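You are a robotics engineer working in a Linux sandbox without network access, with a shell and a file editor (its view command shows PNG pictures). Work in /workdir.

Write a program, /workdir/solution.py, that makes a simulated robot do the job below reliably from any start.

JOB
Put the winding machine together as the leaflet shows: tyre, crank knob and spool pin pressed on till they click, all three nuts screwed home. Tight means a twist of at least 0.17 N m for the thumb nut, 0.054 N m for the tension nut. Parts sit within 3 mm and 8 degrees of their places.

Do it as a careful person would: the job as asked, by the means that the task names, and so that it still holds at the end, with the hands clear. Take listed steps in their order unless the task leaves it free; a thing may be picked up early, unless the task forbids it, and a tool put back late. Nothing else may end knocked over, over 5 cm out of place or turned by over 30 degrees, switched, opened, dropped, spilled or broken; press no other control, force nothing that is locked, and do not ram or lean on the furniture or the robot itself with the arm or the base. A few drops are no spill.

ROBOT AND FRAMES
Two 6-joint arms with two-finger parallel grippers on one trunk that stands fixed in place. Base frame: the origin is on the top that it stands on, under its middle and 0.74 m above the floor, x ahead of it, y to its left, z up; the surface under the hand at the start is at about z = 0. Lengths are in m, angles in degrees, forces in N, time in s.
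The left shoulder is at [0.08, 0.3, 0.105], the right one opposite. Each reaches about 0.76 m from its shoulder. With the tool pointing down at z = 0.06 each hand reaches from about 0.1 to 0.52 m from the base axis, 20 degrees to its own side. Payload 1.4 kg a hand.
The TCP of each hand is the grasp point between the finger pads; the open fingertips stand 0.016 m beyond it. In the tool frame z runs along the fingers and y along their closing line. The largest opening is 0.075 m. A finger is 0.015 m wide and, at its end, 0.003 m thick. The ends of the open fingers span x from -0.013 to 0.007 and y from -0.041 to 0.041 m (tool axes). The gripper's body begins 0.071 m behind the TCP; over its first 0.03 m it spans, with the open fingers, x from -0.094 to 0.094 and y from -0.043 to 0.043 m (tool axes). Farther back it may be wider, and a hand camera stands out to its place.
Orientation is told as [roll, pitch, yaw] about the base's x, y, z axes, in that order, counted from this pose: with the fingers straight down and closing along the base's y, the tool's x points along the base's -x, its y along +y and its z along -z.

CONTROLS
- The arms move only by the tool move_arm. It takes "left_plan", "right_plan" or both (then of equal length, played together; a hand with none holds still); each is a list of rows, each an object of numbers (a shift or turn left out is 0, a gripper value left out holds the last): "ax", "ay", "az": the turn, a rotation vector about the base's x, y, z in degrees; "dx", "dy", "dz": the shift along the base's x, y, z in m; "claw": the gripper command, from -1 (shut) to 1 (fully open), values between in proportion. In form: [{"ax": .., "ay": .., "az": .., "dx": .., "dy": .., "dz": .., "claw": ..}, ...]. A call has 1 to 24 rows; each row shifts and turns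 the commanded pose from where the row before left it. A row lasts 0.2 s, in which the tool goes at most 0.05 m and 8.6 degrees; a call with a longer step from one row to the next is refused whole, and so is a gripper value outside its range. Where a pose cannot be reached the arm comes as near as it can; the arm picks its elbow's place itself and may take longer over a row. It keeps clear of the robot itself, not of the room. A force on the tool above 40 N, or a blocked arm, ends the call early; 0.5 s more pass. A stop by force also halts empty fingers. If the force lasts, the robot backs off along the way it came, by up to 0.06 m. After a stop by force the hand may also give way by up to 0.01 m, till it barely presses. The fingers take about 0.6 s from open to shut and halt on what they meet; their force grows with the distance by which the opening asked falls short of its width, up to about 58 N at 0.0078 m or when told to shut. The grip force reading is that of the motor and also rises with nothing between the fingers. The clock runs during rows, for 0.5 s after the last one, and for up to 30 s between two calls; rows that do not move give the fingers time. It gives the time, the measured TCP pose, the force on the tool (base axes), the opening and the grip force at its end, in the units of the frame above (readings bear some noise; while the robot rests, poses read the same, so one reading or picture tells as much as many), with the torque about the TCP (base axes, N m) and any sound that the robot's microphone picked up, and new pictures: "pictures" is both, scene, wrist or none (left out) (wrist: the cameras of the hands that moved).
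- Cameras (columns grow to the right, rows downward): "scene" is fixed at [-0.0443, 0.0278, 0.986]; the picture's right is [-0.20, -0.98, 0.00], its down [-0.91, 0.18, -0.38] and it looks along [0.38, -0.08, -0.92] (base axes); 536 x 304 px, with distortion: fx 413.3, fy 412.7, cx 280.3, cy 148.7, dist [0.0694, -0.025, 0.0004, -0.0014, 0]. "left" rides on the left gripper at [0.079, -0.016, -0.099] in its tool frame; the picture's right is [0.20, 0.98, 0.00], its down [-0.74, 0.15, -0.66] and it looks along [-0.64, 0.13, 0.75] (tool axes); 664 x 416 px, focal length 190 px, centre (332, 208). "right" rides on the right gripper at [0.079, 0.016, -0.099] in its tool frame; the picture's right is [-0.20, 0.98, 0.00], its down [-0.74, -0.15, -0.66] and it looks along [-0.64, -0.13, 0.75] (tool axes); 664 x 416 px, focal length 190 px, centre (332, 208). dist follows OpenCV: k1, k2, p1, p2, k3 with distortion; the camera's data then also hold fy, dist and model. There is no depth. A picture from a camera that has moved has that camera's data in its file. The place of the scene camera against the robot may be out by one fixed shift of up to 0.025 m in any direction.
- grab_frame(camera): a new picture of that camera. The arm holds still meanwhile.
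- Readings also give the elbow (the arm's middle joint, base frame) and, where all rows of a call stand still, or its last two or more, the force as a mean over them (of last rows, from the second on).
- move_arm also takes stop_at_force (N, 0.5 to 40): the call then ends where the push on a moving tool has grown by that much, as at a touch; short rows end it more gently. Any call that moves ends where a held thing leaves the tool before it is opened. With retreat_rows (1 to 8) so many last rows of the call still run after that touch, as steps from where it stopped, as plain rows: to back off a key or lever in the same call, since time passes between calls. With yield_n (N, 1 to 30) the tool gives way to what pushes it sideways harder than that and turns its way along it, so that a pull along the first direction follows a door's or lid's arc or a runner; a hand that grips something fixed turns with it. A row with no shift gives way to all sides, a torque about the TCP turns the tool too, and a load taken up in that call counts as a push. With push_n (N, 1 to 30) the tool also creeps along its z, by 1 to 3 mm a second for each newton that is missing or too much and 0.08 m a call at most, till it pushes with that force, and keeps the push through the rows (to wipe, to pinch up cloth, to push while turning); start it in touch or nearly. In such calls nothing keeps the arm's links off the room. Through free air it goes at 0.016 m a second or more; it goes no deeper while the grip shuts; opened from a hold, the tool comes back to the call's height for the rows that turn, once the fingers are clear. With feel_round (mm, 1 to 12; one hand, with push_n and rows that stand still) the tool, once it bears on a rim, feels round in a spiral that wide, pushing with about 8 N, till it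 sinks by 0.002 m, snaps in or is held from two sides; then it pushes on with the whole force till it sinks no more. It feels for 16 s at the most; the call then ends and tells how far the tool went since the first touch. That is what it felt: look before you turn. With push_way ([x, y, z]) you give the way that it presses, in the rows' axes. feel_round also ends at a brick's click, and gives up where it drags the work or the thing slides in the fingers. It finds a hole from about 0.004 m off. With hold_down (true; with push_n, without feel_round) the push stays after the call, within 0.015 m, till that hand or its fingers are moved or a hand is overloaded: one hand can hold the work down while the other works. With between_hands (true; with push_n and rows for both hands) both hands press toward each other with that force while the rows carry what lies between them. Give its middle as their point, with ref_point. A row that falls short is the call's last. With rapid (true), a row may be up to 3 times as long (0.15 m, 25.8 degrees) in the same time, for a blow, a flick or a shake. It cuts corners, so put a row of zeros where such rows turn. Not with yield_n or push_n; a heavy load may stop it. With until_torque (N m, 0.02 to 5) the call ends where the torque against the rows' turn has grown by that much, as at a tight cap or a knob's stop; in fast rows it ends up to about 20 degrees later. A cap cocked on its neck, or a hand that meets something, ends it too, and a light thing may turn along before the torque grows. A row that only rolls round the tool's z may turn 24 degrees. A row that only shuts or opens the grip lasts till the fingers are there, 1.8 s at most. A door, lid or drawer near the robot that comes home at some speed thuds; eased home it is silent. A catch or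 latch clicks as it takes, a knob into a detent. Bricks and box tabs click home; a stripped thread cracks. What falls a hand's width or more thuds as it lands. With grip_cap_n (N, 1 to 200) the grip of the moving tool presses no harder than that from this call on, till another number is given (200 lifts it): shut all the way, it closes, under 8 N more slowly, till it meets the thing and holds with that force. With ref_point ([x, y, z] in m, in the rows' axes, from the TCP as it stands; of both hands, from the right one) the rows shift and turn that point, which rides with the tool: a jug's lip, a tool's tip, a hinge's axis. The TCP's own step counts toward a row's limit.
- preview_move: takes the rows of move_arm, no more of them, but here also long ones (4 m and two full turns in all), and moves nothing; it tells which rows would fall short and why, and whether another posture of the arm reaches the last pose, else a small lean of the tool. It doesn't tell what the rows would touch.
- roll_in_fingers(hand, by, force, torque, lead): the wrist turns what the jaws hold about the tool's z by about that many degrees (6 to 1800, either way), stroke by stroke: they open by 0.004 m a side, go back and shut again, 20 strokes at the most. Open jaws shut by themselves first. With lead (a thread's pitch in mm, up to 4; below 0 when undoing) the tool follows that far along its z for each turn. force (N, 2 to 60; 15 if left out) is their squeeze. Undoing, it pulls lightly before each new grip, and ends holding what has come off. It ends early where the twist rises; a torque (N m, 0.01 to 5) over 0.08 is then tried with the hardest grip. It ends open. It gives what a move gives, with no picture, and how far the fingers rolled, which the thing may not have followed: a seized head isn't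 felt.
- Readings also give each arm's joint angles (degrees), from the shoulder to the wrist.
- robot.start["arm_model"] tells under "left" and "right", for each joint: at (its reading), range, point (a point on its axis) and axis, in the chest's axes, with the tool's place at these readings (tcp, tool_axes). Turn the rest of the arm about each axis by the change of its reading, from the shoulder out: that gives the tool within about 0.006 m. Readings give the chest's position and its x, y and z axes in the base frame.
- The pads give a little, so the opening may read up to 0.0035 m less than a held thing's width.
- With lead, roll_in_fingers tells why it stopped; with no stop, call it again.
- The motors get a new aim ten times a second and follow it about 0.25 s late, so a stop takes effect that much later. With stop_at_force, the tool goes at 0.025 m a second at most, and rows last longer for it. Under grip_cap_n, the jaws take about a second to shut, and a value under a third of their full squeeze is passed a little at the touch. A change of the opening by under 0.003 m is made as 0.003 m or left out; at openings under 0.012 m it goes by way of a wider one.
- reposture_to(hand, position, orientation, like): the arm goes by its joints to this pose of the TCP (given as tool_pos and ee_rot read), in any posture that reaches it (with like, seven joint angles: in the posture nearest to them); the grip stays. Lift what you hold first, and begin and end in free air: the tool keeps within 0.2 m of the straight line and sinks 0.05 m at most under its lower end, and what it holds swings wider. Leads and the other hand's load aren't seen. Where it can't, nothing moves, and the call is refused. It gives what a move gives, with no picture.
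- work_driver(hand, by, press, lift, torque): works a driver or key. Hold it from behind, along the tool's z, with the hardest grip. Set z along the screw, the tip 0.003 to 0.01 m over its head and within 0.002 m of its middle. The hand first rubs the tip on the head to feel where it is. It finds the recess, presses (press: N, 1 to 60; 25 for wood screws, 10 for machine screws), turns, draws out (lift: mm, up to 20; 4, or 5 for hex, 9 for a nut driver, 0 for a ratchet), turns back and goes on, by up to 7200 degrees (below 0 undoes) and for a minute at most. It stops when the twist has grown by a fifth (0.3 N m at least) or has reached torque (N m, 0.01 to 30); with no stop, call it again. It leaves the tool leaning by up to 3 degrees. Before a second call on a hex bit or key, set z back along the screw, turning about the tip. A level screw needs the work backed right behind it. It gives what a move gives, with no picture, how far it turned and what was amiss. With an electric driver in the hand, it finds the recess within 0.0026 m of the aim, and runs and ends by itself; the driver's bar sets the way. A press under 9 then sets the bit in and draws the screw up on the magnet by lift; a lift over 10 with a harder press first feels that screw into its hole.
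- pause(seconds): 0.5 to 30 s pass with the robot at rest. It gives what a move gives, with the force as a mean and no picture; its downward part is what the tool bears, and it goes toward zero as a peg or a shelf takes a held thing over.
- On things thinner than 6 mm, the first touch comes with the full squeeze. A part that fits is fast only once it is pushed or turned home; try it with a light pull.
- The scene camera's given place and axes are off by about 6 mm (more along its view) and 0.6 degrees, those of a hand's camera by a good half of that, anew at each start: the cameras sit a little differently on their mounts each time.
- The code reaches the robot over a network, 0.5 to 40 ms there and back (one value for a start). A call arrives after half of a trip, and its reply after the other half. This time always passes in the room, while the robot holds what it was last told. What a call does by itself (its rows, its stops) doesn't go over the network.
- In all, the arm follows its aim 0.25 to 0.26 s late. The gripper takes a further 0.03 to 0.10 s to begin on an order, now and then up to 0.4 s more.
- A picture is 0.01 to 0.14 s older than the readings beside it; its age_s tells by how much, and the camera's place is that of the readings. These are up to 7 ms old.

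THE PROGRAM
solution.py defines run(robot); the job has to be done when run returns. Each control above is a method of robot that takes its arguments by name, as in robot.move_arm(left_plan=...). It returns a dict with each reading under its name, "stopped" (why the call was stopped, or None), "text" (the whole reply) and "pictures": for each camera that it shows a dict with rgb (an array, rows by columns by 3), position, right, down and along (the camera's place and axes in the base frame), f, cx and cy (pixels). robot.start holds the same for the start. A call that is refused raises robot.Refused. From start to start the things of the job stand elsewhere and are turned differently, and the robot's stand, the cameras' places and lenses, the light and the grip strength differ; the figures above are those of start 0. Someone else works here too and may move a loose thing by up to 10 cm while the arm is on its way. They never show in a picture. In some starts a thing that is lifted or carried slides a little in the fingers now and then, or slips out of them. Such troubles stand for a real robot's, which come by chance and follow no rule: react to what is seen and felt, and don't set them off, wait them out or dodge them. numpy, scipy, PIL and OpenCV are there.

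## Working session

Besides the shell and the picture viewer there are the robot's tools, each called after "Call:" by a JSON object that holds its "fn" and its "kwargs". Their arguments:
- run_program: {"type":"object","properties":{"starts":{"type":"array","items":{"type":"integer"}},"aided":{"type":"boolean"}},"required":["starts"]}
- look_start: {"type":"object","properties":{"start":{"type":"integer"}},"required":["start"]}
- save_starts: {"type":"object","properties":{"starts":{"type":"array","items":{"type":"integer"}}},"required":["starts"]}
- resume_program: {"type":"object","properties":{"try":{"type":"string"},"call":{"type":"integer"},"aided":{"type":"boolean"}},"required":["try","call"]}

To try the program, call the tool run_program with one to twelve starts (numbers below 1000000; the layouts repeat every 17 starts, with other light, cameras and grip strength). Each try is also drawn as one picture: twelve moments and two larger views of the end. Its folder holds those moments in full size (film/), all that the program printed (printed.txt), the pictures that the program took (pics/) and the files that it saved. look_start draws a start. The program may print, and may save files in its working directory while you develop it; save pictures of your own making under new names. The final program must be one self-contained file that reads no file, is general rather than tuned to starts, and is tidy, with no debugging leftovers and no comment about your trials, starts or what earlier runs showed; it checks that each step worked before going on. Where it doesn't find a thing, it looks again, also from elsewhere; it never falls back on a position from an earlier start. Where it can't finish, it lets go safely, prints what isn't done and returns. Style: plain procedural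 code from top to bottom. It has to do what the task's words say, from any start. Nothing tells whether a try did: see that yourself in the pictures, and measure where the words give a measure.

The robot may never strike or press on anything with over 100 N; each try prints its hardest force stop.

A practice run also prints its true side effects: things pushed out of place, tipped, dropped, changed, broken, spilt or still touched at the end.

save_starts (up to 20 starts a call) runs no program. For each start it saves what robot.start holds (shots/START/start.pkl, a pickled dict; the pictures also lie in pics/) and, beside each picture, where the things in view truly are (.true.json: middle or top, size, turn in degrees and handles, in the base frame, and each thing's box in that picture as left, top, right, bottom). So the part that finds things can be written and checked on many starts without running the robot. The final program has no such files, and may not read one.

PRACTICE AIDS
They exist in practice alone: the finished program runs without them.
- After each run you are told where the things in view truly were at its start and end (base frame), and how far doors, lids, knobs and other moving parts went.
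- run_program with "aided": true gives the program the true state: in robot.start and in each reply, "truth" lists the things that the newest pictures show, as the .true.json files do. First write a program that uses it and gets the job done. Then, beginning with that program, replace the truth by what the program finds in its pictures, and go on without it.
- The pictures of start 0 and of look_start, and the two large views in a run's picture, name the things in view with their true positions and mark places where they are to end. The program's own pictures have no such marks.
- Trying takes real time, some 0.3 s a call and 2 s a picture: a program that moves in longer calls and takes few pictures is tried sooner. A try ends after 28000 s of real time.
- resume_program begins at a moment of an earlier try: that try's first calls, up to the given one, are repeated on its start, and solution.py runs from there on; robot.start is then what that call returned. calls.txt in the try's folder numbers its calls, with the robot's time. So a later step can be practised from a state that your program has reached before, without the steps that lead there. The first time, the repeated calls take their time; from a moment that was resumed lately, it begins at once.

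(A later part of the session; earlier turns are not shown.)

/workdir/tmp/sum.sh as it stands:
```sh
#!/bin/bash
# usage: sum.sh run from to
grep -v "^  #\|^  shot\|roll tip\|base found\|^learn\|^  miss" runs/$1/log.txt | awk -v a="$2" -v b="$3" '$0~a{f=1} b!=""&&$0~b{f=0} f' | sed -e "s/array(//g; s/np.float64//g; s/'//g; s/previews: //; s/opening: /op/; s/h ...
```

```bash
cd /workdir; cat src/p9*; cat src/pa*
```

```text
TIME_LIMIT = 2000
NUDGES = [(0, 0), (0, 0), (-1.3, 0), (1.3, 0), (0, 1.5), (0, -1.5), (-2.7, 0), (2.7, 0), (0, 3), (0, -3)]
WIGGLE = [dict(dx=x * MM, dy=y * MM) for x, y in ((2, 0), (-2, 2), (-2, -2), (2, -2), (2, 2), (-2, 2), (-2, -2), (2, -2), (0, 2))] + still(3)
TWISTING_WIGGLE = [dict(row, az=angle) for row, angle in zip(WIGGLE, [3] * 3 + [-3] * 6 + [3] * 3)] + still(3)


def go(arm, T, **options):
    """Goes to a pose, on the way above all that stands on the table."""
    hang = 0
    for tool in (tool_now(arm), T):
        load = [(BODIES[thing['name']], tool @ thing['held']) for thing in [arm['load']] if thing]
        hang = max(hang, tool[2, 3] - outline_points([(HAND, tool)] + finger_frames(tool, 0.04) + load)[:, 2].min())
    return travel(arm, T, outline_points(solids())[:, 2].max() + 12 * MM + hang, **options)


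def use(arm, bearing=20):
    """Takes the other arm out of this one's way."""
    other = other_arm(arm)
    if np.linalg.norm(tool_now(other)[:3, 3] - parking(other, bearing)[:3, 3]) > 0.02:
        go(other, parking(other, bearing))


def parking(arm, bearing=20):
    return pointing(polar(arm, bearing, 0.22, 0.16), bearing * arm['side'])


def facing(arm):
    """The yaw toward which the hand's camera looks."""
    return yaw_of(tool_now(arm) @ frame(R=DOWN))


def two_views(arm, place):
    """Shots of a place from two sides."""
    radius, bearing = radius_from(arm, place), bearing_from(arm, place)
    points = outline_points(solids())
    spot = polar(arm, arm['side'] * bearing, np.interp(radius, (0.18, 0.4, 0.46, 0.7), (0.18, 0.4, 0.42, 0.66)), 0)
    spot[2] = max(55 * MM, points[np.linalg.norm((points - spot)[:, :2], axis=1) < 0.075, 2].max(initial=0) + 12 * MM) + TIP * MM
    first, lean = np.copysign(np.interp(radius, (0.15, 0.17, 0.46, 0.52), (70, 45, 45, 25)), -wrist_roll(arm)), np.interp(radius, (0.42, 0.58), (0, 40))
    views = [frame(spot, turn(Z, bearing) @ turn(Y, -lean) @ turn(Z, aside) @ DOWN) for aside in (first, -first)]
    go(arm, views[0], width=0.06)
    shots = [look(arm)]
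    glide(arm, views[1:])
    return shots + [look(arm)]


def rivals(option, thing):
    """The other things that are thought to lie at an option's place."""
    return [other for other in placed(thing) if np.linalg.norm((option['place'] - place_of(other['name'], other['pose']))[:2]) < 11 * MM]


def ranked(options, thing, shots):
    """The options, the best first: not where another thing shows better, and less so among the robot's fittings or where a grasp failed."""
    kept = []
    for option in options:
        near = nearest_shots(shots, option['place'], 2)
        if not any(other['fitted'] or other['name'] == thing['name'] or examine(near, other['name'], other['pose'])[0] > option['merit']
                   for other in rivals(option, thing)):
            trust = np.prod([share for place, share in thing['doubts'] if np.linalg.norm(option['place'] - place) < 10 * MM])
            trust *= 0.8 if beyond_trays(option['place']) > 0.012 or on_foot_plate(option['place']) else 1
            kept.append(dict(option, merit=option['merit'] * trust))
    return sorted(kept, key=lambda option: -option['merit'])


def refresh(shots, thing):
    """Refits the tray and the loose things next to a thing."""
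    place, soft = place_of(thing['name'], thing['pose']), softened(shots)
    for k, (body, T) in enumerate(cell['trays']):
        if by_rim((body, T), place):
            T = search([(shot, body, np.eye(4), shot['hand']) for shot in soft], [T], grid(8, 8, 0, 1))[0]
            views = [(shot, body, np.eye(4), shot['hand']) for shot in shots]
            cell['trays'][k] = body, settle(views, T, spread_of((1.5, 1.5, 0), (0, 0, 0.5)), (1.5, 1))[0]
    for other in placed(thing):
        if not other['fitted'] and np.linalg.norm(place_of(other['name'], other['pose']) - place) < 0.06:
            T, merit = search([(shot, BODIES[other['name']], np.eye(4), shot['hand']) for shot in soft], [other['pose']], grid(8, 8, 0, 1))
            other['pose'] = T if merit > 0.15 else other['pose']


def close_look(arm, thing, rough, least):
    """Looks for a thing round a rough pose and notes where it lies. Gives the shots, or None if it isn't there."""
    name = thing['name']
    place = place_of(name, rough)
    shots = two_views(arm, place)
    views = [(shot, BODIES[name], np.eye(4), shot['hand']) for shot in softened(shots)]
    merit, T = examine(shots, name, search(views, [rough], grid(12, 12, 2, 2))[0])
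    options = [dict(merit=merit, pose=T, place=place_of(name, T))]
    if merit < 0.6 or tilt_of(T) > 1:
        options += sightings_of(shots, tiles_round(shots, place, (0, 0)), name, FALLEN_TILTS if thing['fell'] else USUAL_TILTS.get(name), 2)
    options = ranked(options, thing, shots)
    print('LOOK', name, [(round(float(o['merit']), 2), (o['place'] * 1e3).round(1), round(tilt_of(o['pose']))) for o in options[:2]], check(name))  #D
    if not options or options[0]['merit'] < least:
        return None
    for other in rivals(options[0], thing):
        other['pose'] = None
    thing['pose'] = options[0]['pose']
    refresh(shots, thing)
    return shots


def seek(arm, thing, shots, tilts):
    """The likeliest poses of a thing on an arm's side of the table, each at another place."""
    name, roughs = thing['name'], []
    options = ranked(sightings_of(shots, tiles_round(shots, np.r_[0.28, 0.22 * arm['side'], 0], (240, 300)), name, tilts, 8), thing, shots)
    print('SEEK', name, tilts, [(round(float(o['merit']), 2), (o['place'] * 1e3).round()) for o in options[:4]], check(name))  #D
    for option in options:
        fresh = all(np.linalg.norm(option['place'] - place_of(name, rough)) > 25 * MM for rough in roughs)
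        roughs += [option['pose']] * int(fresh and option['merit'] > max(0.15, 0.6 * options[0]['merit']))
    return roughs[:3]


def other_arm(arm):
    return next(other for other in cell['arms'].values() if other is not arm)


def locate(thing, helper):
    """Finds a thing where it was last seen, else on its side of the table, else on the other.

    Gives the arm that is to take it (its own, unless that is too far off or needs a helper) and that arm's shots; or None."""
    own, other = thing['arm'], other_arm(thing['arm'])
    usual = FALLEN_TILTS if thing['fell'] else USUAL_TILTS.get(thing['name'])
    for viewer, tilts, least in ((None, None, 0.22), (own, usual, 0.27), (other, usual, 0.3), (own, FALLEN_TILTS, 0.2)):
        roughs = [] if thing['pose'] is None else [thing['pose']]
        if cell['time'] > TIME_LIMIT:
            break
        if viewer is not None:
            thing.update(pose=None, fell=tilts == FALLEN_TILTS)
            use(viewer)
            roughs = seek(viewer, thing, survey(viewer), tilts)
        for rough in roughs:
            near, far = (radius_from(arm, place_of(thing['name'], rough)) for arm in (own, other))
            arm = other if near > max(0.5, far) or helper and near < 0.14 and far < 0.66 else own
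            use(arm, 60 if arm is other and near < 0.14 else 20)
            shots = close_look(arm, thing, rough, least)
            if shots:
                return arm, shots
    return None


def watch_load(arm, shot, shift):
    """Refits how the load sits in the fingers, given how far (mm) it may have shifted; False if it is gone."""
    thing, axes = arm['load'], shot['tool'][:3, :3]
    T, turned = shot['tool'] @ thing['held'], np.kron(np.eye(2), axes)
    views = [(shot, BODIES[thing['name']], np.eye(4), shot['hand'])]
    shifts = np.vstack([grid(4, shift[1], 0, 0.5), grid(0, shift[1], 6, 0.5)] if shift[2] > shift[0] else [grid(4, shift[1], 0, 0.5)]) @ axes.T
    guess, merit = search(views, [T], shifts)
    if merit < 0.45:
        pads = carry(shot['tool'], 10 * MM * Z)
        tipped, better = search(views, [nudged(T, np.r_[0, 0, 0, np.radians(angle) * axes[:, 1]], pads) for angle in range(-40, 41, 4)], shifts)
        if better > max(1.25 * merit, 0.4 * (abs(thing['held'][2, 2]) > 0.98)):
            T, guess, merit = tipped, tipped, better
    spread = turned @ spread_of(shift, (0.7, 2, 2 if thing['name'] in KEYED else 0.01)) @ turned.T
    T, _, found = settle(views, T, spread, (1.5, 1, 1, 1), guess)
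    if found > 0.33:
        thing['held'] = inv(shot['tool']) @ T
    print('  HELD merit %.2f found %.2f' % (merit, found), (inv(shot['tool']) @ T)[:3, 3] * 1e3, 'axis', np.degrees((inv(shot['tool']) @ T)[:2, 2]))  #D
    return holding(arm)


def holding(arm):
    """Whether the fingers still hold their load; if not, it is to be looked for below them."""
    thing = arm['load']
    if thing and abs(arm['width'] - thing['width']) > 2.5 * MM + 0.1 * thing['width']:
        print('LOST', thing['name'], arm['width'], check(thing['name']))  #D
        thing.update(pose=frame(tool_now(arm)[:3, 3] * [1, 1, 0]), fell=True)
        arm['load'] = None
    return arm['load'] is not None


def pick(arm, thing, way, shots):
    """Takes a thing in the planned way and lifts it; False if that fails."""
    name, (width, _, _, squeeze) = thing['name'], GRIPS[way['grip']]
    body, grip, hover = BODIES[name], inv(way['pose']) @ way['tool'], way['hover']
    go(arm, raised(way['tool'], hover), width=max(way['opening'] + 10 * MM, 0.045))
    shots = shots + [look(arm)]
    views = [(shot, body, np.eye(4), shot['hand']) for shot in shots]
    loose = 0.01 if tilt_of(way['pose']) < 1 else 3
    pose = settle(views, way['pose'], spread_of(1.5, (loose, loose, 3 if name in KEYED else loose)), (2, 1.5, 1), wobble=spread_of(0.4, 0.15))[0]
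    pose = max([pose, search(views[-1:], [pose], grid(5, 5, 0, 0.7))[0]], key=lambda T: likeness(shots[-1:], name, T) * (1.2 if T is pose else 1))
    pose = settle(views[-1:], pose, spread_of((1.5, 1.5, 0.2), 0.01), (1.5, 1))[0]
    merit = likeness(shots[-1:], name, pose)
    print('PICK', name, 'merit %.2f' % merit, (pose - way['pose'])[:3, 3] * 1e3, {k: round(float(v) * (1e3 if k in ('rise', 'opening') else 1), 1) for k, v in way.items() if k not in ('tool', 'pose', 'grip', 'point')}, 'yaw', round(yaw_of(way['tool'] @ frame(R=DOWN))))  #D
    if merit < 0.12:
        thing['doubts'].append((place_of(name, pose), 0.75))
        return False
    tool = pose @ grip
    glide(arm, [raised(tool, hover - 6)], width=way['opening'])
    glide(arm, [raised(tool, 4)], 0.012)
    arrive(arm, tool, tries=3)
    miss = twist_between(tool, tool_now(arm))[:3] / MM
    print('  miss', miss)  #D
    if np.linalg.norm(miss) < 4:
        set_jaws(arm, 0, grip_cap_n=squeeze)
    if abs(arm['width'] - width * MM) > 2 * MM + 0.06 * width * MM:
        thing['doubts'].append((place_of(name, pose), 0.75 if np.linalg.norm(miss) < 4 else 0.88))
        set_jaws(arm, way['opening'])
        ease_off(arm)
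        go_up(arm, 25)
        return False
    held = inv(tool_now(arm)) @ pose
    held[1:3, 3] -= carry(held, way['point'])[1], GRIP_CREEP * MM
    if name in ON_STANDS and outline_points([(body, pose)])[:, 2].min() > 9.5 * MM:
        cell['stands'].append((body, raised(pose, -6 * (name == 'bar'))))
    thing.update(pose=None, held=held, width=arm['width'], doubts=[], shunned=[])
    arm['load'] = thing
    go_up(arm, 22)
    return holding(arm) and watch_load(arm, look(arm), (2, 2.5, 0.5))


def let_go(arm, gap):
    """Takes the push off the load and opens the fingers by a gap (mm)."""
    thing = arm['load']
    thing['pose'], arm['load'] = tool_now(arm) @ thing['held'], None
    ease_off(arm)
    set_jaws(arm, arm['width'] + gap * MM)


def set_down(arm):
    """Sets the load down on a free spot."""
    thing = arm['load']
    thing['rests'] += 1
    tool = plan_rest(arm, thing)
    print('REST', None if tool is None else ((tool @ thing['held'])[:3, 3] * 1e3, tilt_of(tool @ thing['held']), tool[2, :3]))  #D
    thing['fell'] = tool is None
    if thing['fell']:
        spot = free_spots(arm, thing['arm'])[0]
        tool = pointing(spot + 45 * MM * Z, bearing_from(arm, spot))
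    go(arm, raised(tool, 20))
    if holding(arm):
        glide(arm, [raised(tool, 5)], 0.012)
        push(arm, 3, still(18 if thing['fell'] else 7))
        let_go(arm, 14)
        go_up(arm, 35)


def sweep_clear(arm, thing):
    """Sweeps a low part away from what it lies against, with the shut fingertips; False if it can't be swept."""
    name, place = thing['name'], place_of(thing['name'], thing['pose'])
    points, others = outline_points([(BODIES[name], thing['pose'])])[::4], clutter(place, thing)
    others = others[np.linalg.norm(others - place, axis=1) < 0.08]
    way = max((turn(Z, yaw)[:, 0] for yaw in range(0, 360, 15)), key=lambda way: sum(
        np.linalg.norm((points + step * MM * way)[:, None] - others, axis=2).min(initial=0.02) for step in (4, 12, 25)))
    behind = place + way * ((points - place) @ way).min()
    tool = pointing(np.r_[behind[:2], points[:, 2].max() + (TIP + 6) * MM], bearing_from(arm, behind))
    low = tilt_of(thing['pose']) > 60 or np.ptp(points[:, 2]) < 15 * MM
    if name in ON_STANDS or not low or not reachable(arm, tool, 15):
        return False
    print('SWEEP', name, place * 1e3, way)  #D
    go(arm, raised(tool, 12), width=0, grip_cap_n=10)
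    arrive(arm, tool)
    push(arm, 3, still(7))
    push(arm, 3, [dict(dx=2.5 * MM * way[0], dy=2.5 * MM * way[1])] * 10)
    ease_off(arm)
    go_up(arm, 30)
    thing.update(pose=shift_of(20 * MM * way) @ thing['pose'], shunned=[])
    return True


def fetch(thing, seat):
    """Gets a thing upright into a hand, freeing it, standing it up or turning it first if need be. Gives the arm, or None."""
    swept = False
    for _ in range(12):
        arm, shots = locate(thing, len(thing['shunned']) % 2) or (None, None)
        if arm is None:
            return None
        way = plan_grasp(arm, thing, seat)
        cramped = way is None or way['room'] < (1 if thing['shunned'] else 0)
        swept = cramped and not swept and sweep_clear(arm, thing)
        if swept:
            continue
        if way is None or not pick(arm, thing, way, shots):
            print('NOT PICKED', thing['name'], way is None)  #D
            thing['shunned'].append(way['tool'] if way else np.eye(4))
        elif way['direct'] and abs(thing['held'][0, 2]) < 0.12 and arm is thing['arm']:
            return arm
        else:
            set_down(arm)
    return None


def base_in(shot, screens=()):
    """The base's pose as a shot shows it; None if it isn't about where it was."""
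    base, screens = cell['places'][-1], shot['hand'] + list(screens) + fitted_bodies()
    views, green = [(shot, BASE, np.eye(4), screens)], [(green_only(shot), DECK_TOP, np.eye(4), screens)]
    spread = spread_of((4, 4, 3), (0.7, 0.7, 1.5))
    guesses = [base, search([(softened([shot])[0], BASE, np.eye(4), screens)], [base], grid(6, 6, 6, 1.5))[0],
               settle(green, base, spread, (10, 6, 4, 3, 2))[0]]
    pose, _, found = max((settle(views, base, spread, (2, 1.5, 1, 1), guess) for guess in guesses), key=lambda fit: fit[2])
< truncated lines 287-401 >
...arm, seat, entry, low)
        if not holding(arm):
            return None
        print('  pushed to %.1f (want < %.1f of %.1f)' % (height_over(arm, seat), low, entry), twist_between(goal, tool_now(arm)) * [1e3, 1e3, 1e3, 57, 57, 57])  #D
        if down:
            return seat
        height = height_over(arm, seat)
        if abs(height - entry) < 4 and name not in KEYED + PRESS_FITS:
            # The load stands on its post, which tells how far along the camera's line of sight it really is.
            sight = thing['held'][:3, 3] - camera_on_tool(arm)[:3, 3]
            thing['held'][:3, 3] += 0.7 * sight / sight[2] * (height - entry + 0.3) * MM
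        ease_off(arm)
        go_up(arm, entry + 7 - height)
    return None


def height_seen(arm, thing):
    """Looks how far (mm) above its seat a thing sits on the base, and notes its pose; None if it isn't there."""
    body, thing['pose'] = BODIES[thing['name']], cell['places'][-1] @ thing['seat']
    for attempt in range(3):
        if attempt:
            go(arm, pointing(thing['pose'][:3, 3] * [1, 1, 0] + 0.115 * Z, bearing_from(arm, thing['pose'][:3, 3]) + 100 * attempt - 150), width=0.06)
        shot = look(arm)
        base = base_in(shot, [(body, cell['places'][-1] @ thing['seat'])])
        if base is not None:
            seat = base @ thing['seat']
            poses = [seat @ frame(R=turn(Z, yaw)) for yaw in (range(-16, 17, 2) if thing['name'] == 'crank' else [0])]
            T, merit = search([(shot, body, np.eye(4), shot['hand'] + fitted_bodies())], poses, grid(0.8, 0.8, 9, 0.4) + 6 * MM * Z)
            print('SEEN', thing['name'], 'merit %.2f' % merit, (T - seat)[:3, 3] * 1e3, check(thing['name'], True))  #D
            if merit > 0.2:
                thing['pose'] = cell['places'][-1] @ inv(base) @ T
                return (T - seat)[2, 3] / MM
    return None
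PARTS = {'left': ['spindle', 'tyre', 'disc', 'disc', 'tension nut', 'knob', 'spool pin', 'bobbin', 'spool'],
         'right': ['wheel', 'spacer', 'spacer', 'bar', 'thumb nut', 'thumb nut', 'crank']}
KNOB_POST = POSTS['wheel'][0] + CRANK_THROW, POSTS['wheel'][1]
BAR_MIDDLE = np.mean([POSTS['first'], POSTS['second']], 0)
# In the leaflet's order: the part, its place on the base, the heights (mm) of its seat and of the top of its post,
# and how near (mm) to its seat it has to get before it is let go, pressed or turned.
STEPS = [('spindle', POSTS['spindle'], 13.6, 29.2, 4), ('tyre', POSTS['spindle'], 15.6, 60, 14), ('wheel', POSTS['wheel'], 13.6, 29.2, 3),
         ('spacer', POSTS['first'], 13.6, 53, 5), ('spacer', POSTS['second'], 13.6, 53, 5), ('bar', BAR_MIDDLE, 33.6, 60, 3),
         ('thumb nut', POSTS['first'], 41.6, 53, 7.5), ('thumb nut', POSTS['second'], 41.6, 53, 7.5),
         ('disc', POSTS['tension'], 21.6, 44.6, 4), ('disc', POSTS['tension'], 27.6, 44.6, 4), ('tension nut', POSTS['tension'], 33.6, 44.6, 8.6),
         ('crank', POSTS['wheel'], 49.6, 60, 3), ('knob', KNOB_POST, 58.6, 68.6, 4), ('spool pin', POSTS['stub'], 13.6, 21.2, 3.5),
         ('bobbin', POSTS['spindle'], 45.6, 60, 4), ('spool', POSTS['stub'], 25.6, 70.6, 6)]
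CLICKERS = ('tyre', 'knob', 'spool pin')
STROKE = 110
FOOT_SPREAD = 0.095


def reach_to_spare(T):
    """By how much (m) the arms outreach the worst of the seats, with the base at T."""
    spare = []
    for name, post, _, entry, _ in STEPS:
        place = carry(T, np.r_[post, 0] * MM)
        height = entry + 5 + GRIPS[name][1] - GRIPS[name][2] + TIP
        arm = cell['arms']['left' if name in PARTS['left'] else 'right']
        spare += [np.interp(height, (30, 80, 100, 120), (0.46, 0.43, 0.4, 0.37)) - radius_from(arm, place), np.linalg.norm(place) - 0.14]
    return min(spare)


def dragged(base, post, way):
    """The poses that the base goes through as one of its posts is dragged some way."""
    poses = [base]
    for _ in range(6):
        lever = cross(Z, poses[-1][:3, :3] @ np.r_[post, 0] * MM) / FOOT_SPREAD
        pull = way / 6 - lever * (lever @ way / 6) / (1 + lever @ lever)
        poses.append(nudged(poses[-1], np.r_[pull, 0, 0, lever @ pull / FOOT_SPREAD]))
    return poses


def plan_drag(base):
    """The short, free drag that best brings all seats within reach, as (post, way); None if none helps."""
    points = outline_points(solids()[1:])[::2]
    drags = [(POSTS[name], way) for name in ('first', 'second', 'spindle', 'wheel') for way in grid(165, 120, 0, 15) if way[0] < 0.05]
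    paths = [dragged(base, *drag) for drag in drags]
    gains = np.array([min(reach_to_spare(path[-1]), 0.025) - reach_to_spare(base) for path in paths])
    costs = [np.linalg.norm(twist_between(base, path[-1]) * [0.5, 1, 0, 0, 0, 0.06]) / 8 for path in paths]
    for k in np.argsort(costs - gains):
        gaps = [(abs(carry(inv(pose), points)[:, :2]) - np.array(DECK_OUTLINE[2]) * MM).max(1).min() for pose in paths[k]]
        ends = np.array([carry(paths[k][end], np.r_[drags[k][0], 0] * MM) for end in (0, -1)])
        in_reach = min(radius_from(arm, ends).max() for arm in cell['arms'].values()) < 0.44 and np.linalg.norm(ends[1]) > 0.17
        if gains[k] > 5 * MM and in_reach and min(gaps) >= min(gaps[0] - MM, 14 * MM):
            print('DRAG', drags[k][0], drags[k][1] * 1e3, twist_between(base, paths[k][-1]) * [1e3, 1e3, 1e3, 57, 57, 57], 'spare', reach_to_spare(base) * 1e3, reach_to_spare(paths[k][-1]) * 1e3, min(gaps) * 1e3)  #D
            return drags[k]
    return None


def drag_base(post, way):
    """Takes the base by a post and drags that post some way."""
    base, spot = cell['places'][-1], np.r_[post, DECK + 4 + TIP] * MM
    path, start = dragged(base, post, way), carry(base, spot)
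    arm = min(cell['arms'].values(), key=lambda arm: radius_from(arm, np.array([start, start + way])).max())
    yaw = bearing_from(arm, start)
    use(arm)
    go(arm, raised(pointing(start, yaw), 45), width=0.035)
    seen = base_in(look(arm))
    if seen is not None:
        glide(arm, [raised(pointing(carry(seen, spot), yaw), 4)], 0.015)
        arrive(arm, pointing(carry(seen, spot), yaw), 1.5 * MM)
        set_jaws(arm, 0, grip_cap_n=200)
        lag, goal = twist_between(arm['reading'], arm['aim']), tool_now(arm)[:3, 3] + way
        for _ in range(5):
            left = (goal - tool_now(arm)[:3, 3]) * [1, 1, 0]
            if np.linalg.norm(left) < 4 * MM or not 3 * MM < arm['width'] < 8 * MM:
                break
            count = int(np.linalg.norm(left) / (8 * MM)) + 1
            send(arm, [dict(dx=left[0] / count, dy=left[1] / count)] * count)
        # The soft arm trails its command by centimetres: take that back before letting go.
        back = (lag - twist_between(arm['reading'], arm['aim']))[:3]
        send(arm, [dict(zip(ROW_KEYS, (back / 6).tolist()))] * 6)
        set_jaws(arm, 0.035)
        go_up(arm, 50)
        move_base(path[-1])
    found = find_base(arm)
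    print('SLID', twist_between(path[-1], cell['places'][-1]) * [1e3, 1e3, 1e3, 57, 57, 57], reach_to_spare(cell['places'][-1]) * 1e3)  #D
    learn_arm(arm, CALIBRATION_STATIONS[1:3])
    return found


def settle_base():
    """Slides the base to where both arms reach their seats; False if it is lost from sight."""
    for _ in range(4):
        drag = plan_drag(cell['places'][-1]) if reach_to_spare(cell['places'][-1]) < 15 * MM else None
        if drag is None:
            break
        if not drag_base(*drag):
            return False
    return True


def press_tyre(arm, seat):
    """Presses the tyre down with the fingertips on either side of the spindle, harder till it clicks."""
    clicks, above = cell['clicks'], pointing(seat[:3, 3] + (19 + TIP) * MM * Z, facing(arm))
    glide(arm, [above], 0.012)
    arrive(arm, above, 2 * MM)
    set_jaws(arm, 17.5 * MM, grip_cap_n=10)
    arrive(arm, above)
    for force in (5, 22, 30):
        if cell['clicks'] == clicks and tool_now(arm)[2, 3] > above[2, 3] - 13 * MM:
            push(arm, force, still(10))
            print('  PRESS', force, (tool_now(arm)[2, 3] - seat[2, 3]) / MM - TIP - 10, cell['clicks'] - clicks)  #D
    ease_off(arm)
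    go_up(arm, 8)
    set_jaws(arm, 0.035)


def screw_home(arm, seat, name):
    """Turns a nut down its thread in quick, light strokes and then in a slow, firm one; True once it takes its twist."""
    (width, height, bite, _), (twist, squeeze) = GRIPS[name], TWISTS[name]
    place, seated = seat[:3, 3] + (height - bite + TIP + 1) * MM * Z, False
    for _ in range(24):
        roll_to(arm, -STROKE, width=(width + 8) * MM)
        arrive(arm, pointing(place, facing(arm)), 2 * MM, 2)
        set_jaws(arm, 0, grip_cap_n=squeeze if seated else 12)
        if abs(arm['width'] - width * MM) > 2.5 * MM:
            break
        if not seated:
            seated = bool(roll_to(arm, STROKE, until_torque=0.07)['stopped'])
        elif roll_to(arm, 70 - STROKE, 3, until_torque=twist)['stopped']:
            set_jaws(arm, (width + 8) * MM)
            return True
        else:
            seated = False
    set_jaws(arm, (width + 8) * MM)
    return False


def seat_again(arm, seat, thing):
    """Takes a loose part where it has stuck and wiggles it down."""
    opening = arm['width']
    glide(arm, [raised(tool_for(seat, thing['held'], facing(arm)), (thing['pose'] - seat)[2, 3] / MM + 2)], 0.012)
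    set_jaws(arm, 0, grip_cap_n=GRIPS[thing['name']][3])
    push(arm, 8, WIGGLE)
    ease_off(arm)
    set_jaws(arm, opening)


def square_yaw(arm):
    """How the wheel's square stands on the base, in degrees."""
    wheel = next(other for other in placed() if other['name'] == 'wheel')
    square = shape(loft((35.6, box(-4.5, 4.5, -4.5, 4.5)), (44.5, box(-4.5, 4.5, -4.5, 4.5)), (46, box(-3.5, 3.5, -3.5, 3.5)), step=0.8))
    yaws, merits = np.arange(-45, 45, 3), 0
    use(arm)
    for shot in two_views(arm, wheel['pose'][:3, 3]):
        base = base_in(shot)
        axis = (cell['places'][-1] if base is None else base) @ wheel['seat']
        merits += np.array([search([(shot, square, np.eye(4), shot['hand'])], [axis @ frame(R=turn(Z, yaw))], grid(1.2, 1.2, 0.4, 0.4))[1] for yaw in yaws])
    print('SQUARE', yaws[merits.argmax()], merits.max(), merits.min(), check('wheel', True))  #D
    return yaws[merits.argmax()]


def install(thing, post, height, top, low):
    """Fetches a thing and fits it to the base; True once it is fast and seen to sit there."""
    name = thing['name']
    for _ in range(4):
        yaw = square_yaw(thing['arm']) if name == 'crank' else 0
        thing['seat'] = frame(np.r_[post, height] * MM, turn(Z, yaw))
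        arm = fetch(thing, cell['places'][-1] @ thing['seat'])
        if arm is None:
            return False
        clicks = cell['clicks']
        seat = lower_on(arm, top - height, low)
        if seat is None:
            if arm['load']:
                set_down(arm)
            continue
        if name == 'crank':
            ease_off(arm)
            glide(arm, [nudged(tool_now(arm), np.r_[0, 0, 0, 0, 0, -np.radians(yaw)], seat[:3, 3])])
            thing['seat'][:3, :3] = np.eye(3)
        if name in TWISTS:
            ease_off(arm)
            roll_to(arm, STROKE, until_torque=0.07)
        let_go(arm, 8)
        for attempt in range(3):
            if name == 'tyre' and cell['clicks'] == clicks:
                press_tyre(arm, seat)
            elif attempt and name not in TWISTS:
                seat_again(arm, seat, thing)
            fast = screw_home(arm, seat, name) if name in TWISTS else name not in CLICKERS or cell['clicks'] > clicks
            go_up(arm, 22)
            above = height_seen(arm, thing)
            if above is None and not (fast and (name in TWISTS or name in CLICKERS)):
                break
            if fast and (above or 0) < (4.4 if name == 'disc' or attempt == 2 else 2.2):
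                thing['fitted'] = True
                return True
        else:
            return False
        thing['fell'] = True
    return False


def new_thing(name, arm, pose):
    return dict(name=name, arm=arm, pose=pose, fitted=False, fell=False, rests=0, doubts=[], shunned=[])


def take_stock(arm):
    """Finds the tray and the parts on an arm's side."""
    use(arm)
    shots, names = survey(arm), list(PARTS[arm['hand']])
    tray = find_tray(shots, arm['side']) or find_tray(shots + survey(arm, 0.03), arm['side'])
    cell['trays'] += [tray] if tray else []
    middle = np.r_[0.32, tray[1][1, 3] if tray else 0.25 * arm['side'], 0]
    print('TRAY', None if tray is None else (tray[1][:3, 3] * 1e3, yaw_of(tray[1]), tray[0]['edges'][:, :2].max(0) * 1e3))  #D
    off_foot = [tile for tile in tiles_round(shots, middle, (240, 180)) if not on_foot_plate(tile[0])]
    for option in identify(shots, off_foot, names):
        cell['things'].append(new_thing(option['name'], arm, option['pose']))
        names.remove(option['name'])
        print('STOCK', option['name'], round(option['merit'], 2), (option['place'] * 1e3).round(), round(tilt_of(option['pose'])))  #D
    cell['things'] += [new_thing(name, arm, None) for name in names]


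def get_ready():
    """Learns the arms, and finds the base and the parts; False if the base isn't found."""
    arms = list(cell['arms'].values())
    for arm in arms:
        measure_mount(arm, shot_from(arm, cell['robot'].start['pictures'][arm['hand']]))
    for arm in arms:
        found = find_base(arm)
        travel(arm, parking(arm))
        if found:
            break
    else:
        return False
    for arm in arms:
        use(arm)
        learn_arm(arm, CALIBRATION_STATIONS)
    for arm in arms[::-1]:
        take_stock(arm)
    return True


def assemble(steps):
    """Fits the parts in order, taking each step off the list once it is done."""
    while steps:
        name, *seat = steps[0]
        loose = [thing for thing in cell['things'] if thing['name'] == name and not thing['fitted']]
        print('=====', name, clock())  #D
        if not install(min(loose, key=lambda thing: thing['pose'] is None), *seat):
            return
        steps.pop(0)


def hands_clear():
    """Sets down what is still held, and parks both arms with open hands."""
    for arm in sorted(cell['arms'].values(), key=lambda arm: -radius_from(arm, tool_now(arm)[:3, 3])):
        if holding(arm):
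            set_down(arm)
        ease_off(arm)
        set_jaws(arm, min(arm['width'] + 10 * MM, 0.075))
        travel(arm, parking(arm), 0.125)


def run(robot):
    cv2.setNumThreads(1)
    cell.update(robot=robot, places=[], trays=[], stands=[], things=[], arms={hand: new_arm(robot.start, hand) for hand in PARTS})
    take_readings(robot.start)
    steps = list(STEPS)
    try:
        if get_ready() and settle_base():
            assemble(steps)
    except (robot.Refused, ValueError, IndexError) as trouble:
        print('Could not go on:', trouble)
        print(traceback.format_exc())  #D
    hands_clear()
    print('Not done: ' + ', '.join(step[0] for step in steps) if steps else 'The winding machine is together.')
```

```bash
cd /workdir; sed -n 285,405p src/p9*
```

```text
               settle(green, base, spread, (10, 6, 4, 3, 2))[0]]
    pose, _, found = max((settle(views, base, spread, (2, 1.5, 1, 1), guess) for guess in guesses), key=lambda fit: fit[2])
    if found < 0.45:
        spread = spread_of((10, 10, 3), (0.7, 0.7, 5))
        rough = settle(green, base, spread, (20, 14, 10, 6, 3, 2))[0]
        pose, _, found = max((pose, None, found), settle(views, base, spread, guess=rough), key=lambda fit: fit[2])
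    print('  base found %.2f' % found, twist_between(base, pose) * [1e3, 1e3, 1e3, 57, 57, 57])  #D
    if found < 0.33:
        return None
    if np.linalg.norm(twist_between(base, pose) * [1, 1, 0, 0, 0, 0.1]) > 3 * MM:
        move_base(pose)
    return pose


def follow_crank(shot, base, knob):
    """Moves the knob's seat to where a shot shows the crank's pin."""
    crank = next(thing for thing in placed() if thing['name'] == 'crank')
    T = base @ inv(cell['places'][-1]) @ crank['pose']
    views = [(shot, BODIES['crank'], np.eye(4), shot['hand'] + [(BODIES['knob'], shot['tool'] @ knob['held'])])]
    T, merit = search(views, [T @ frame(R=turn(Z, yaw)) for yaw in range(-30, 31, 2)], grid(0.6, 0.6, 1.2))
    T, _, found = settle(views, T, spread_of((0.4, 0.4, 0.6), (1, 1, 2)), (1.5, 1, 1))
    print('  crank merit %.2f found %.2f yaw %.1f' % (merit, found, yaw_of(inv(base) @ T)), carry(inv(base) @ T, np.r_[CRANK_THROW, 0, 19] * MM) * 1e3, check('crank', True))  #D
    if found > 0.25:
        crank['pose'] = cell['places'][-1] @ inv(base) @ T
        knob['seat'][:2, 3] = carry(inv(base) @ T, np.r_[CRANK_THROW, 0, 19] * MM)[:2]


def height_over(arm, seat):
    """How far (mm) the load's foot is above a seat."""
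    return ((tool_now(arm) @ arm['load']['held'])[2, 3] - seat[2, 3]) / MM


def press_pin(arm, seat):
    """Feels for the stub with the spool pin and presses that home; harder only if it is on its way down."""
    clicks, before = cell['clicks'], height_over(arm, seat)
    push(arm, 22, still(12), feel_round=4)
    print('  PRESS', before, height_over(arm, seat), cell['clicks'] - clicks)  #D
    if holding(arm) and cell['clicks'] == clicks and before - height_over(arm, seat) > 3.5:
        push(arm, 30, still(12))
        print('  PRESS 30', height_over(arm, seat), cell['clicks'] - clicks)  #D


def press_knob(arm, seat):
    """Presses the knob home, leaning with the crank as that tips on its square, and sets both upright again."""
    out, clicks = seat[:3, :3] @ (arm['load']['seat'][:3, 3] - np.r_[POSTS['wheel'], 0] * MM) * [1, 1, 0], cell['clicks']
    pivot, hinge = seat[:3, 3] - out + 9 * MM * (unit(out) - Z), cross(Z, unit(out))
    level = raised(tool_now(arm), -height_over(arm, seat))
    for lean, force in ((19, 22), (19, 30), (22, 30), (0, None)):
        if force is None or holding(arm) and cell['clicks'] == clicks:
            leant = nudged(level, np.r_[0, 0, 0, np.radians(lean) * hinge], pivot)
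            ease_off(arm)
            glide(arm, [leant], 0.005)
            arrive(arm, leant, 1.5 * MM, 2)
            if force:
                push(arm, force, still(12), turn(hinge, lean) @ -Z)
            print('  PRESS', lean, force, cell['clicks'] - clicks, twist_between(leant, tool_now(arm)) * [1e3, 1e3, 1e3, 57, 57, 57])  #D


def work_down(arm, seat, entry, low):
    """Pushes the load down from over its post's top (mm over the seat) to below a height, wiggling or pressing it where it sticks."""
    name, clicks = arm['load']['name'], cell['clicks']
    push(arm, 5, still((entry - low) / 2.2 + 8))
    if not holding(arm):
        return False
    height = height_over(arm, seat)
    print('  first push to %.1f' % height)  #D
    if name == 'knob' and -7 < height < 4.2:
        press_knob(arm, seat)
    elif name == 'spool pin' and height > 0:
        press_pin(arm, seat)
    if name in PRESS_FITS:
        return cell['clicks'] > clicks
    if name == 'crank' and low < height < entry + 2:
        push(arm, 6, TWISTING_WIGGLE)
    elif 5.5 < height < entry if name in TWISTS else low < height < entry - 3.5:
        push(arm, 6, WIGGLE)
    return holding(arm) and -7 < height_over(arm, seat) < low and np.linalg.norm((tool_now(arm) @ arm['load']['held'] - seat)[:2, 3]) < 8 * MM


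def lower_on(arm, entry, low):
    """Brings the load over its seat, and down its post from one height over that seat (mm) to below another.

    Gives the seat as last seen, or None."""
    thing, yaw = arm['load'], None
    name = thing['name']

    def aim():
        return seat @ inv(thing['held']) if name in KEYED else tool_for(seat, thing['held'], yaw)

    for attempt, nudge in enumerate(NUDGES):
        if yaw is None:
            seat = cell['places'][-1] @ thing['seat']
            yaw = 0 if name in KEYED else plan_yaw(arm, thing, seat, entry + 3)
            if yaw is None:
                return None
            go(arm, raised(aim(), entry + 11))
        if not holding(arm):
            return None
        arrive(arm, raised(aim(), entry + 4), 2.5 * MM, 2)
        if height_over(arm, seat) > entry + 7:
            go_up(arm, 8)
        shot = look(arm)
        if not watch_load(arm, shot, (1.5, 2, 0.7) if attempt else (0.7, 1, 1.5)) or abs(thing['held'][0, 2]) > 0.15:
            return None
        base = base_in(shot, [(BODIES[name], shot['tool'] @ thing['held'])])
        if base is None:
            yaw = None
            if not find_base(arm):
                return None
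            continue
        if name == 'knob':
            follow_crank(shot, base, thing)
        seat = frame((base @ thing['seat'])[:3, 3], turn(Z, yaw_of(base @ thing['seat'])))
        goal = aim() @ frame(np.r_[nudge, 0] * MM)
        arrive(arm, raised(goal, entry + 3), 0.8 * MM, 5)
        print('TRY', name, nudge, 'start', twist_between(raised(goal, entry + 3), tool_now(arm)) * [1e3, 1e3, 1e3, 57, 57, 57])  #D
        down = work_down(arm, seat, entry, low)
        if not holding(arm):
            return None
        print('  pushed to %.1f (want < %.1f of %.1f)' % (height_over(arm, seat), low, entry), twist_between(goal, tool_now(arm)) * [1e3, 1e3, 1e3, 57, 57, 57])  #D
        if down:
```

```bash
cd /workdir; tmp/sum.sh 028_start35 "===== spool pin" "" 220 | head -90
```

```text
===== spool pin sim 1357 real 2205 cpu 75 rss 246
LOOK spool pin [(0.42, [481.7, 187.1, 12.5]), 107), (0.42, [483.2, 185.9, 10. ]), 105)] true?
PICK spool pin merit 0.64 [5.5 3.6 0.1] {cost: 4.6, d0.0, lean: 125.0, op14.9, merit: 0.6, room: 0.6, aside: 0.0, less: 0.0, hv34.9, rise: 2.1, elbow: 199.4, 2.0} yaw -1
 HELD merit 0.69 found 0.77 [23.2 -2. -4.7] axis [-47.6 0.1]
 ahead [398.2 209.5 6. ] [ 0.3 1. -0.2] 0.40 None
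 ahead [398.2 209.5 6. ] [ 0.7 0.7 -0.2] 0.10 None
 ahead [398.2 209.5 6. ] [ 0.7 -0.7 -0.2] -0.11 None
 ahead [398.2 209.5 6. ] [ 1. 0.3 -0.2] -0.11 None
 ahead [398.2 209.5 6. ] [ 1. -0.3 -0.2] -0.19 None
 ahead [420.6 243. 6. ] [-0.2 -1. -0.2] 3.50 (-55, 4.5)
 ahead [420.6 243. 6. ] [ 0.2 1. -0.2] 0.40 None
 ahead [420.6 243. 6. ] [ 0.6 0.8 -0.2] 0.10 None
 ahead [420.6 243. 6. ] [ 0.8 -0.6 -0.2] -0.11 None
 ahead [420.6 243. 6. ] [ 0.9 0.4 -0.2] -0.11 None
 ahead [420.6 243. 6. ] [ 1. -0.2 -0.2] -0.19 None
 ahead [366.2 101.3 0. ] [-0.5 -0.8 -0.2] 0.40 None
 ahead [366.2 101.3 0. ] [-0.1 -1. -0.2] 0.10 None
 ahead [366.2 101.3 0. ] [ 0.4 -0.9 -0.2] -0.11 None
 ahead [366.2 101.3 0. ] [ 1. -0.1 -0.2] -0.11 None
 ahead [366.2 101.3 0. ] [ 0.8 -0.5 -0.2] -0.19 None
 ahead [297.1 108.2 0. ] [-0.6 -0.8 -0.2] 0.40 None
 ahead [297.1 108.2 0. ] [-0.2 -1. -0.2] 0.10 None
 ahead [297.1 108.2 0. ] [ 0.4 -0.9 -0.2] -0.11 None
 ahead [297.1 108.2 0. ] [ 1. -0.2 -0.2] -0.11 None
 ahead [297.1 108.2 0. ] [ 0.8 -0.6 -0.2] -0.19 None
 ahead [331.1 103.2 0. ] [-0.6 -0.8 -0.2] 0.40 None
 ahead [331.1 103.2 0. ] [-0.1 -1. -0.2] 0.10 None
 ahead [331.1 103.2 0. ] [ 0.4 -0.9 -0.2] -0.11 None
 ahead [331.1 103.2 0. ] [ 1. -0.1 -0.2] -0.11 None
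 ahead [331.1 103.2 0. ] [ 0.8 -0.6 -0.2] -0.19 None
REST ([425. , 270.9, 17.6]), (99.00), [-0.4, 0. , -0.9]))
LOOK spool pin [(0.52, [415.7, 243. , 13.3]), 99), (0.34, [413.2, 243.9, 21.2]), 82)] true?
PICK spool pin merit 0.30 [3. 5.3 0.5] {cost: 2.8, d0.0, lean: -55.0, op19.9, merit: 4.5, room: 4.5, aside: 0.0, less: 0.0, hv31.3, rise: 0.1, elbow: 215.7, 1.0} yaw 83
 HELD merit 0.50 found 0.67 [-19. -1.5 25.2] axis [46.1 -0.2]
REST ([397.7, 207.6, 6.5]), (4.00), [ 0.8, -0. , -0.6]))
LOOK spool pin [(0.55, [398.3, 200.5, 34.9]), 0), (0.48, [397. , 201.7, 35.6]), 0)] true?
PICK spool pin merit 0.60 [ 1.3 -0.2 -0.2] {cost: 0.0, d1.0, lean: 0.0, op33.8, merit: 4.5, room: 4.5, aside: 0.0, less: 0.0, hv45.0, rise: 0.5, elbow: 137.8, 1.0} yaw -21
 HELD merit 0.61 found 0.76 [-2.2 -2.1 17.2] axis [-1.2 0.4]
 HELD merit 0.58 found 0.71 [-2. -2.3 16.9] axis [-1.3 0.4]
TRY spool pin (0, 0) start [ 0.3 -0.2 0.6 0. 0. 0.1]
WATCHDOG
 self._bootstrap_inner()
 self.run()
 self.function(*self.args, **self.kwargs)
 File "solution.py", line 78, in die
 for f in sys._current_frames().values(): log(.join(traceback.format_stack(f)[-6:]))

 File "core", line 773, in push
 File "core", line 629, in send
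 File "solution.py", line 22, in call
 r=f(**kw)
 nap()
```

```bash
cd /workdir; tmp/sum.sh 028_start38 "===== spool pin" "" 220 | head -90
```

```text
===== spool pin sim 1298 real 2079 cpu 76 rss 245
LOOK spool pin [(0.8, [402.9, 293.1, 12.9]), 99), (0.8, [402.9, 293.2, 12.9]), 99)] true [403. 294. 13.] t99
PICK spool pin merit 0.56 [ 0.4 0.4 -0.8] {cost: 3.2, d0.0, lean: -60.0, op19.9, merit: 3.0, room: 3.0, aside: 0.0, less: 0.0, hv31.3, rise: -0.2, elbow: 147.5, 1.0} yaw -46
 HELD merit 0.46 found 0.64 [-22.6 -0.6 21.6] axis [50.2 0. ]
REST ([306.4, 294.3, 7.9]), (12.00), [ 0.8, 0. , -0.7]))
LOOK spool pin [(0.61, [305.7, 298.1, 34. ]), 0), (0.26, [321.3, 287.4, 13.2]), 99)] true [306. 298. 35.] t0
PICK spool pin merit 0.49 [ 1.6 -0.1 0.2] {cost: 0.0, d1.0, lean: 0.0, op33.8, merit: 4.5, room: 4.5, aside: 0.0, less: 0.0, hv45.0, rise: -0.4, elbow: 69.2, 1.0} yaw 0
 HELD merit 0.50 found 0.71 [ 1. -0.4 17.7] axis [ 0.5 -0.5]
 HELD merit 0.58 found 0.69 [ 0.3 -0.3 18.6] axis [-0.2 0.2]
TRY spool pin (0, 0) start [-0.3 -0.7 -0.6 -0. 0.1 -0.1]
 first push to 7.9
 PRESS 7.89 7.24 0
 pushed to 7.2 (want < 3.5 of 7.6) [-0.9 -4.2 7.2 -0.4 -0.5 -0.8]
 HELD merit 0.56 found 0.67 [ 0.1 -0.2 18.8] axis [-0.6 0.3]
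TRY spool pin (0, 0) start [-0.1 0.9 0.4 0.1 0. 0. ]
 first push to 7.3
 PRESS 7.33 7.16 0
 pushed to 7.2 (want < 3.5 of 7.6) [ 0.5 -2.3 7.2 -0.8 -0.4 0.1]
 HELD merit 0.55 found 0.66 [-0. -0.2 19.1] axis [-0.7 0.2]
TRY spool pin (-1.3, 0) start [ 0.2 0.2 0.5 -0. -0. -0.1]
 first push to 7.5
WATCHDOG
 self._bootstrap_inner()
 self.run()
 self.function(*self.args, **self.kwargs)
 File "solution.py", line 78, in die
 for f in sys._current_frames().values(): log(.join(traceback.format_stack(f)[-6:]))

 File "core", line 773, in push
 File "core", line 629, in send
 File "solution.py", line 22, in call
 r=f(**kw)
 nap()
```

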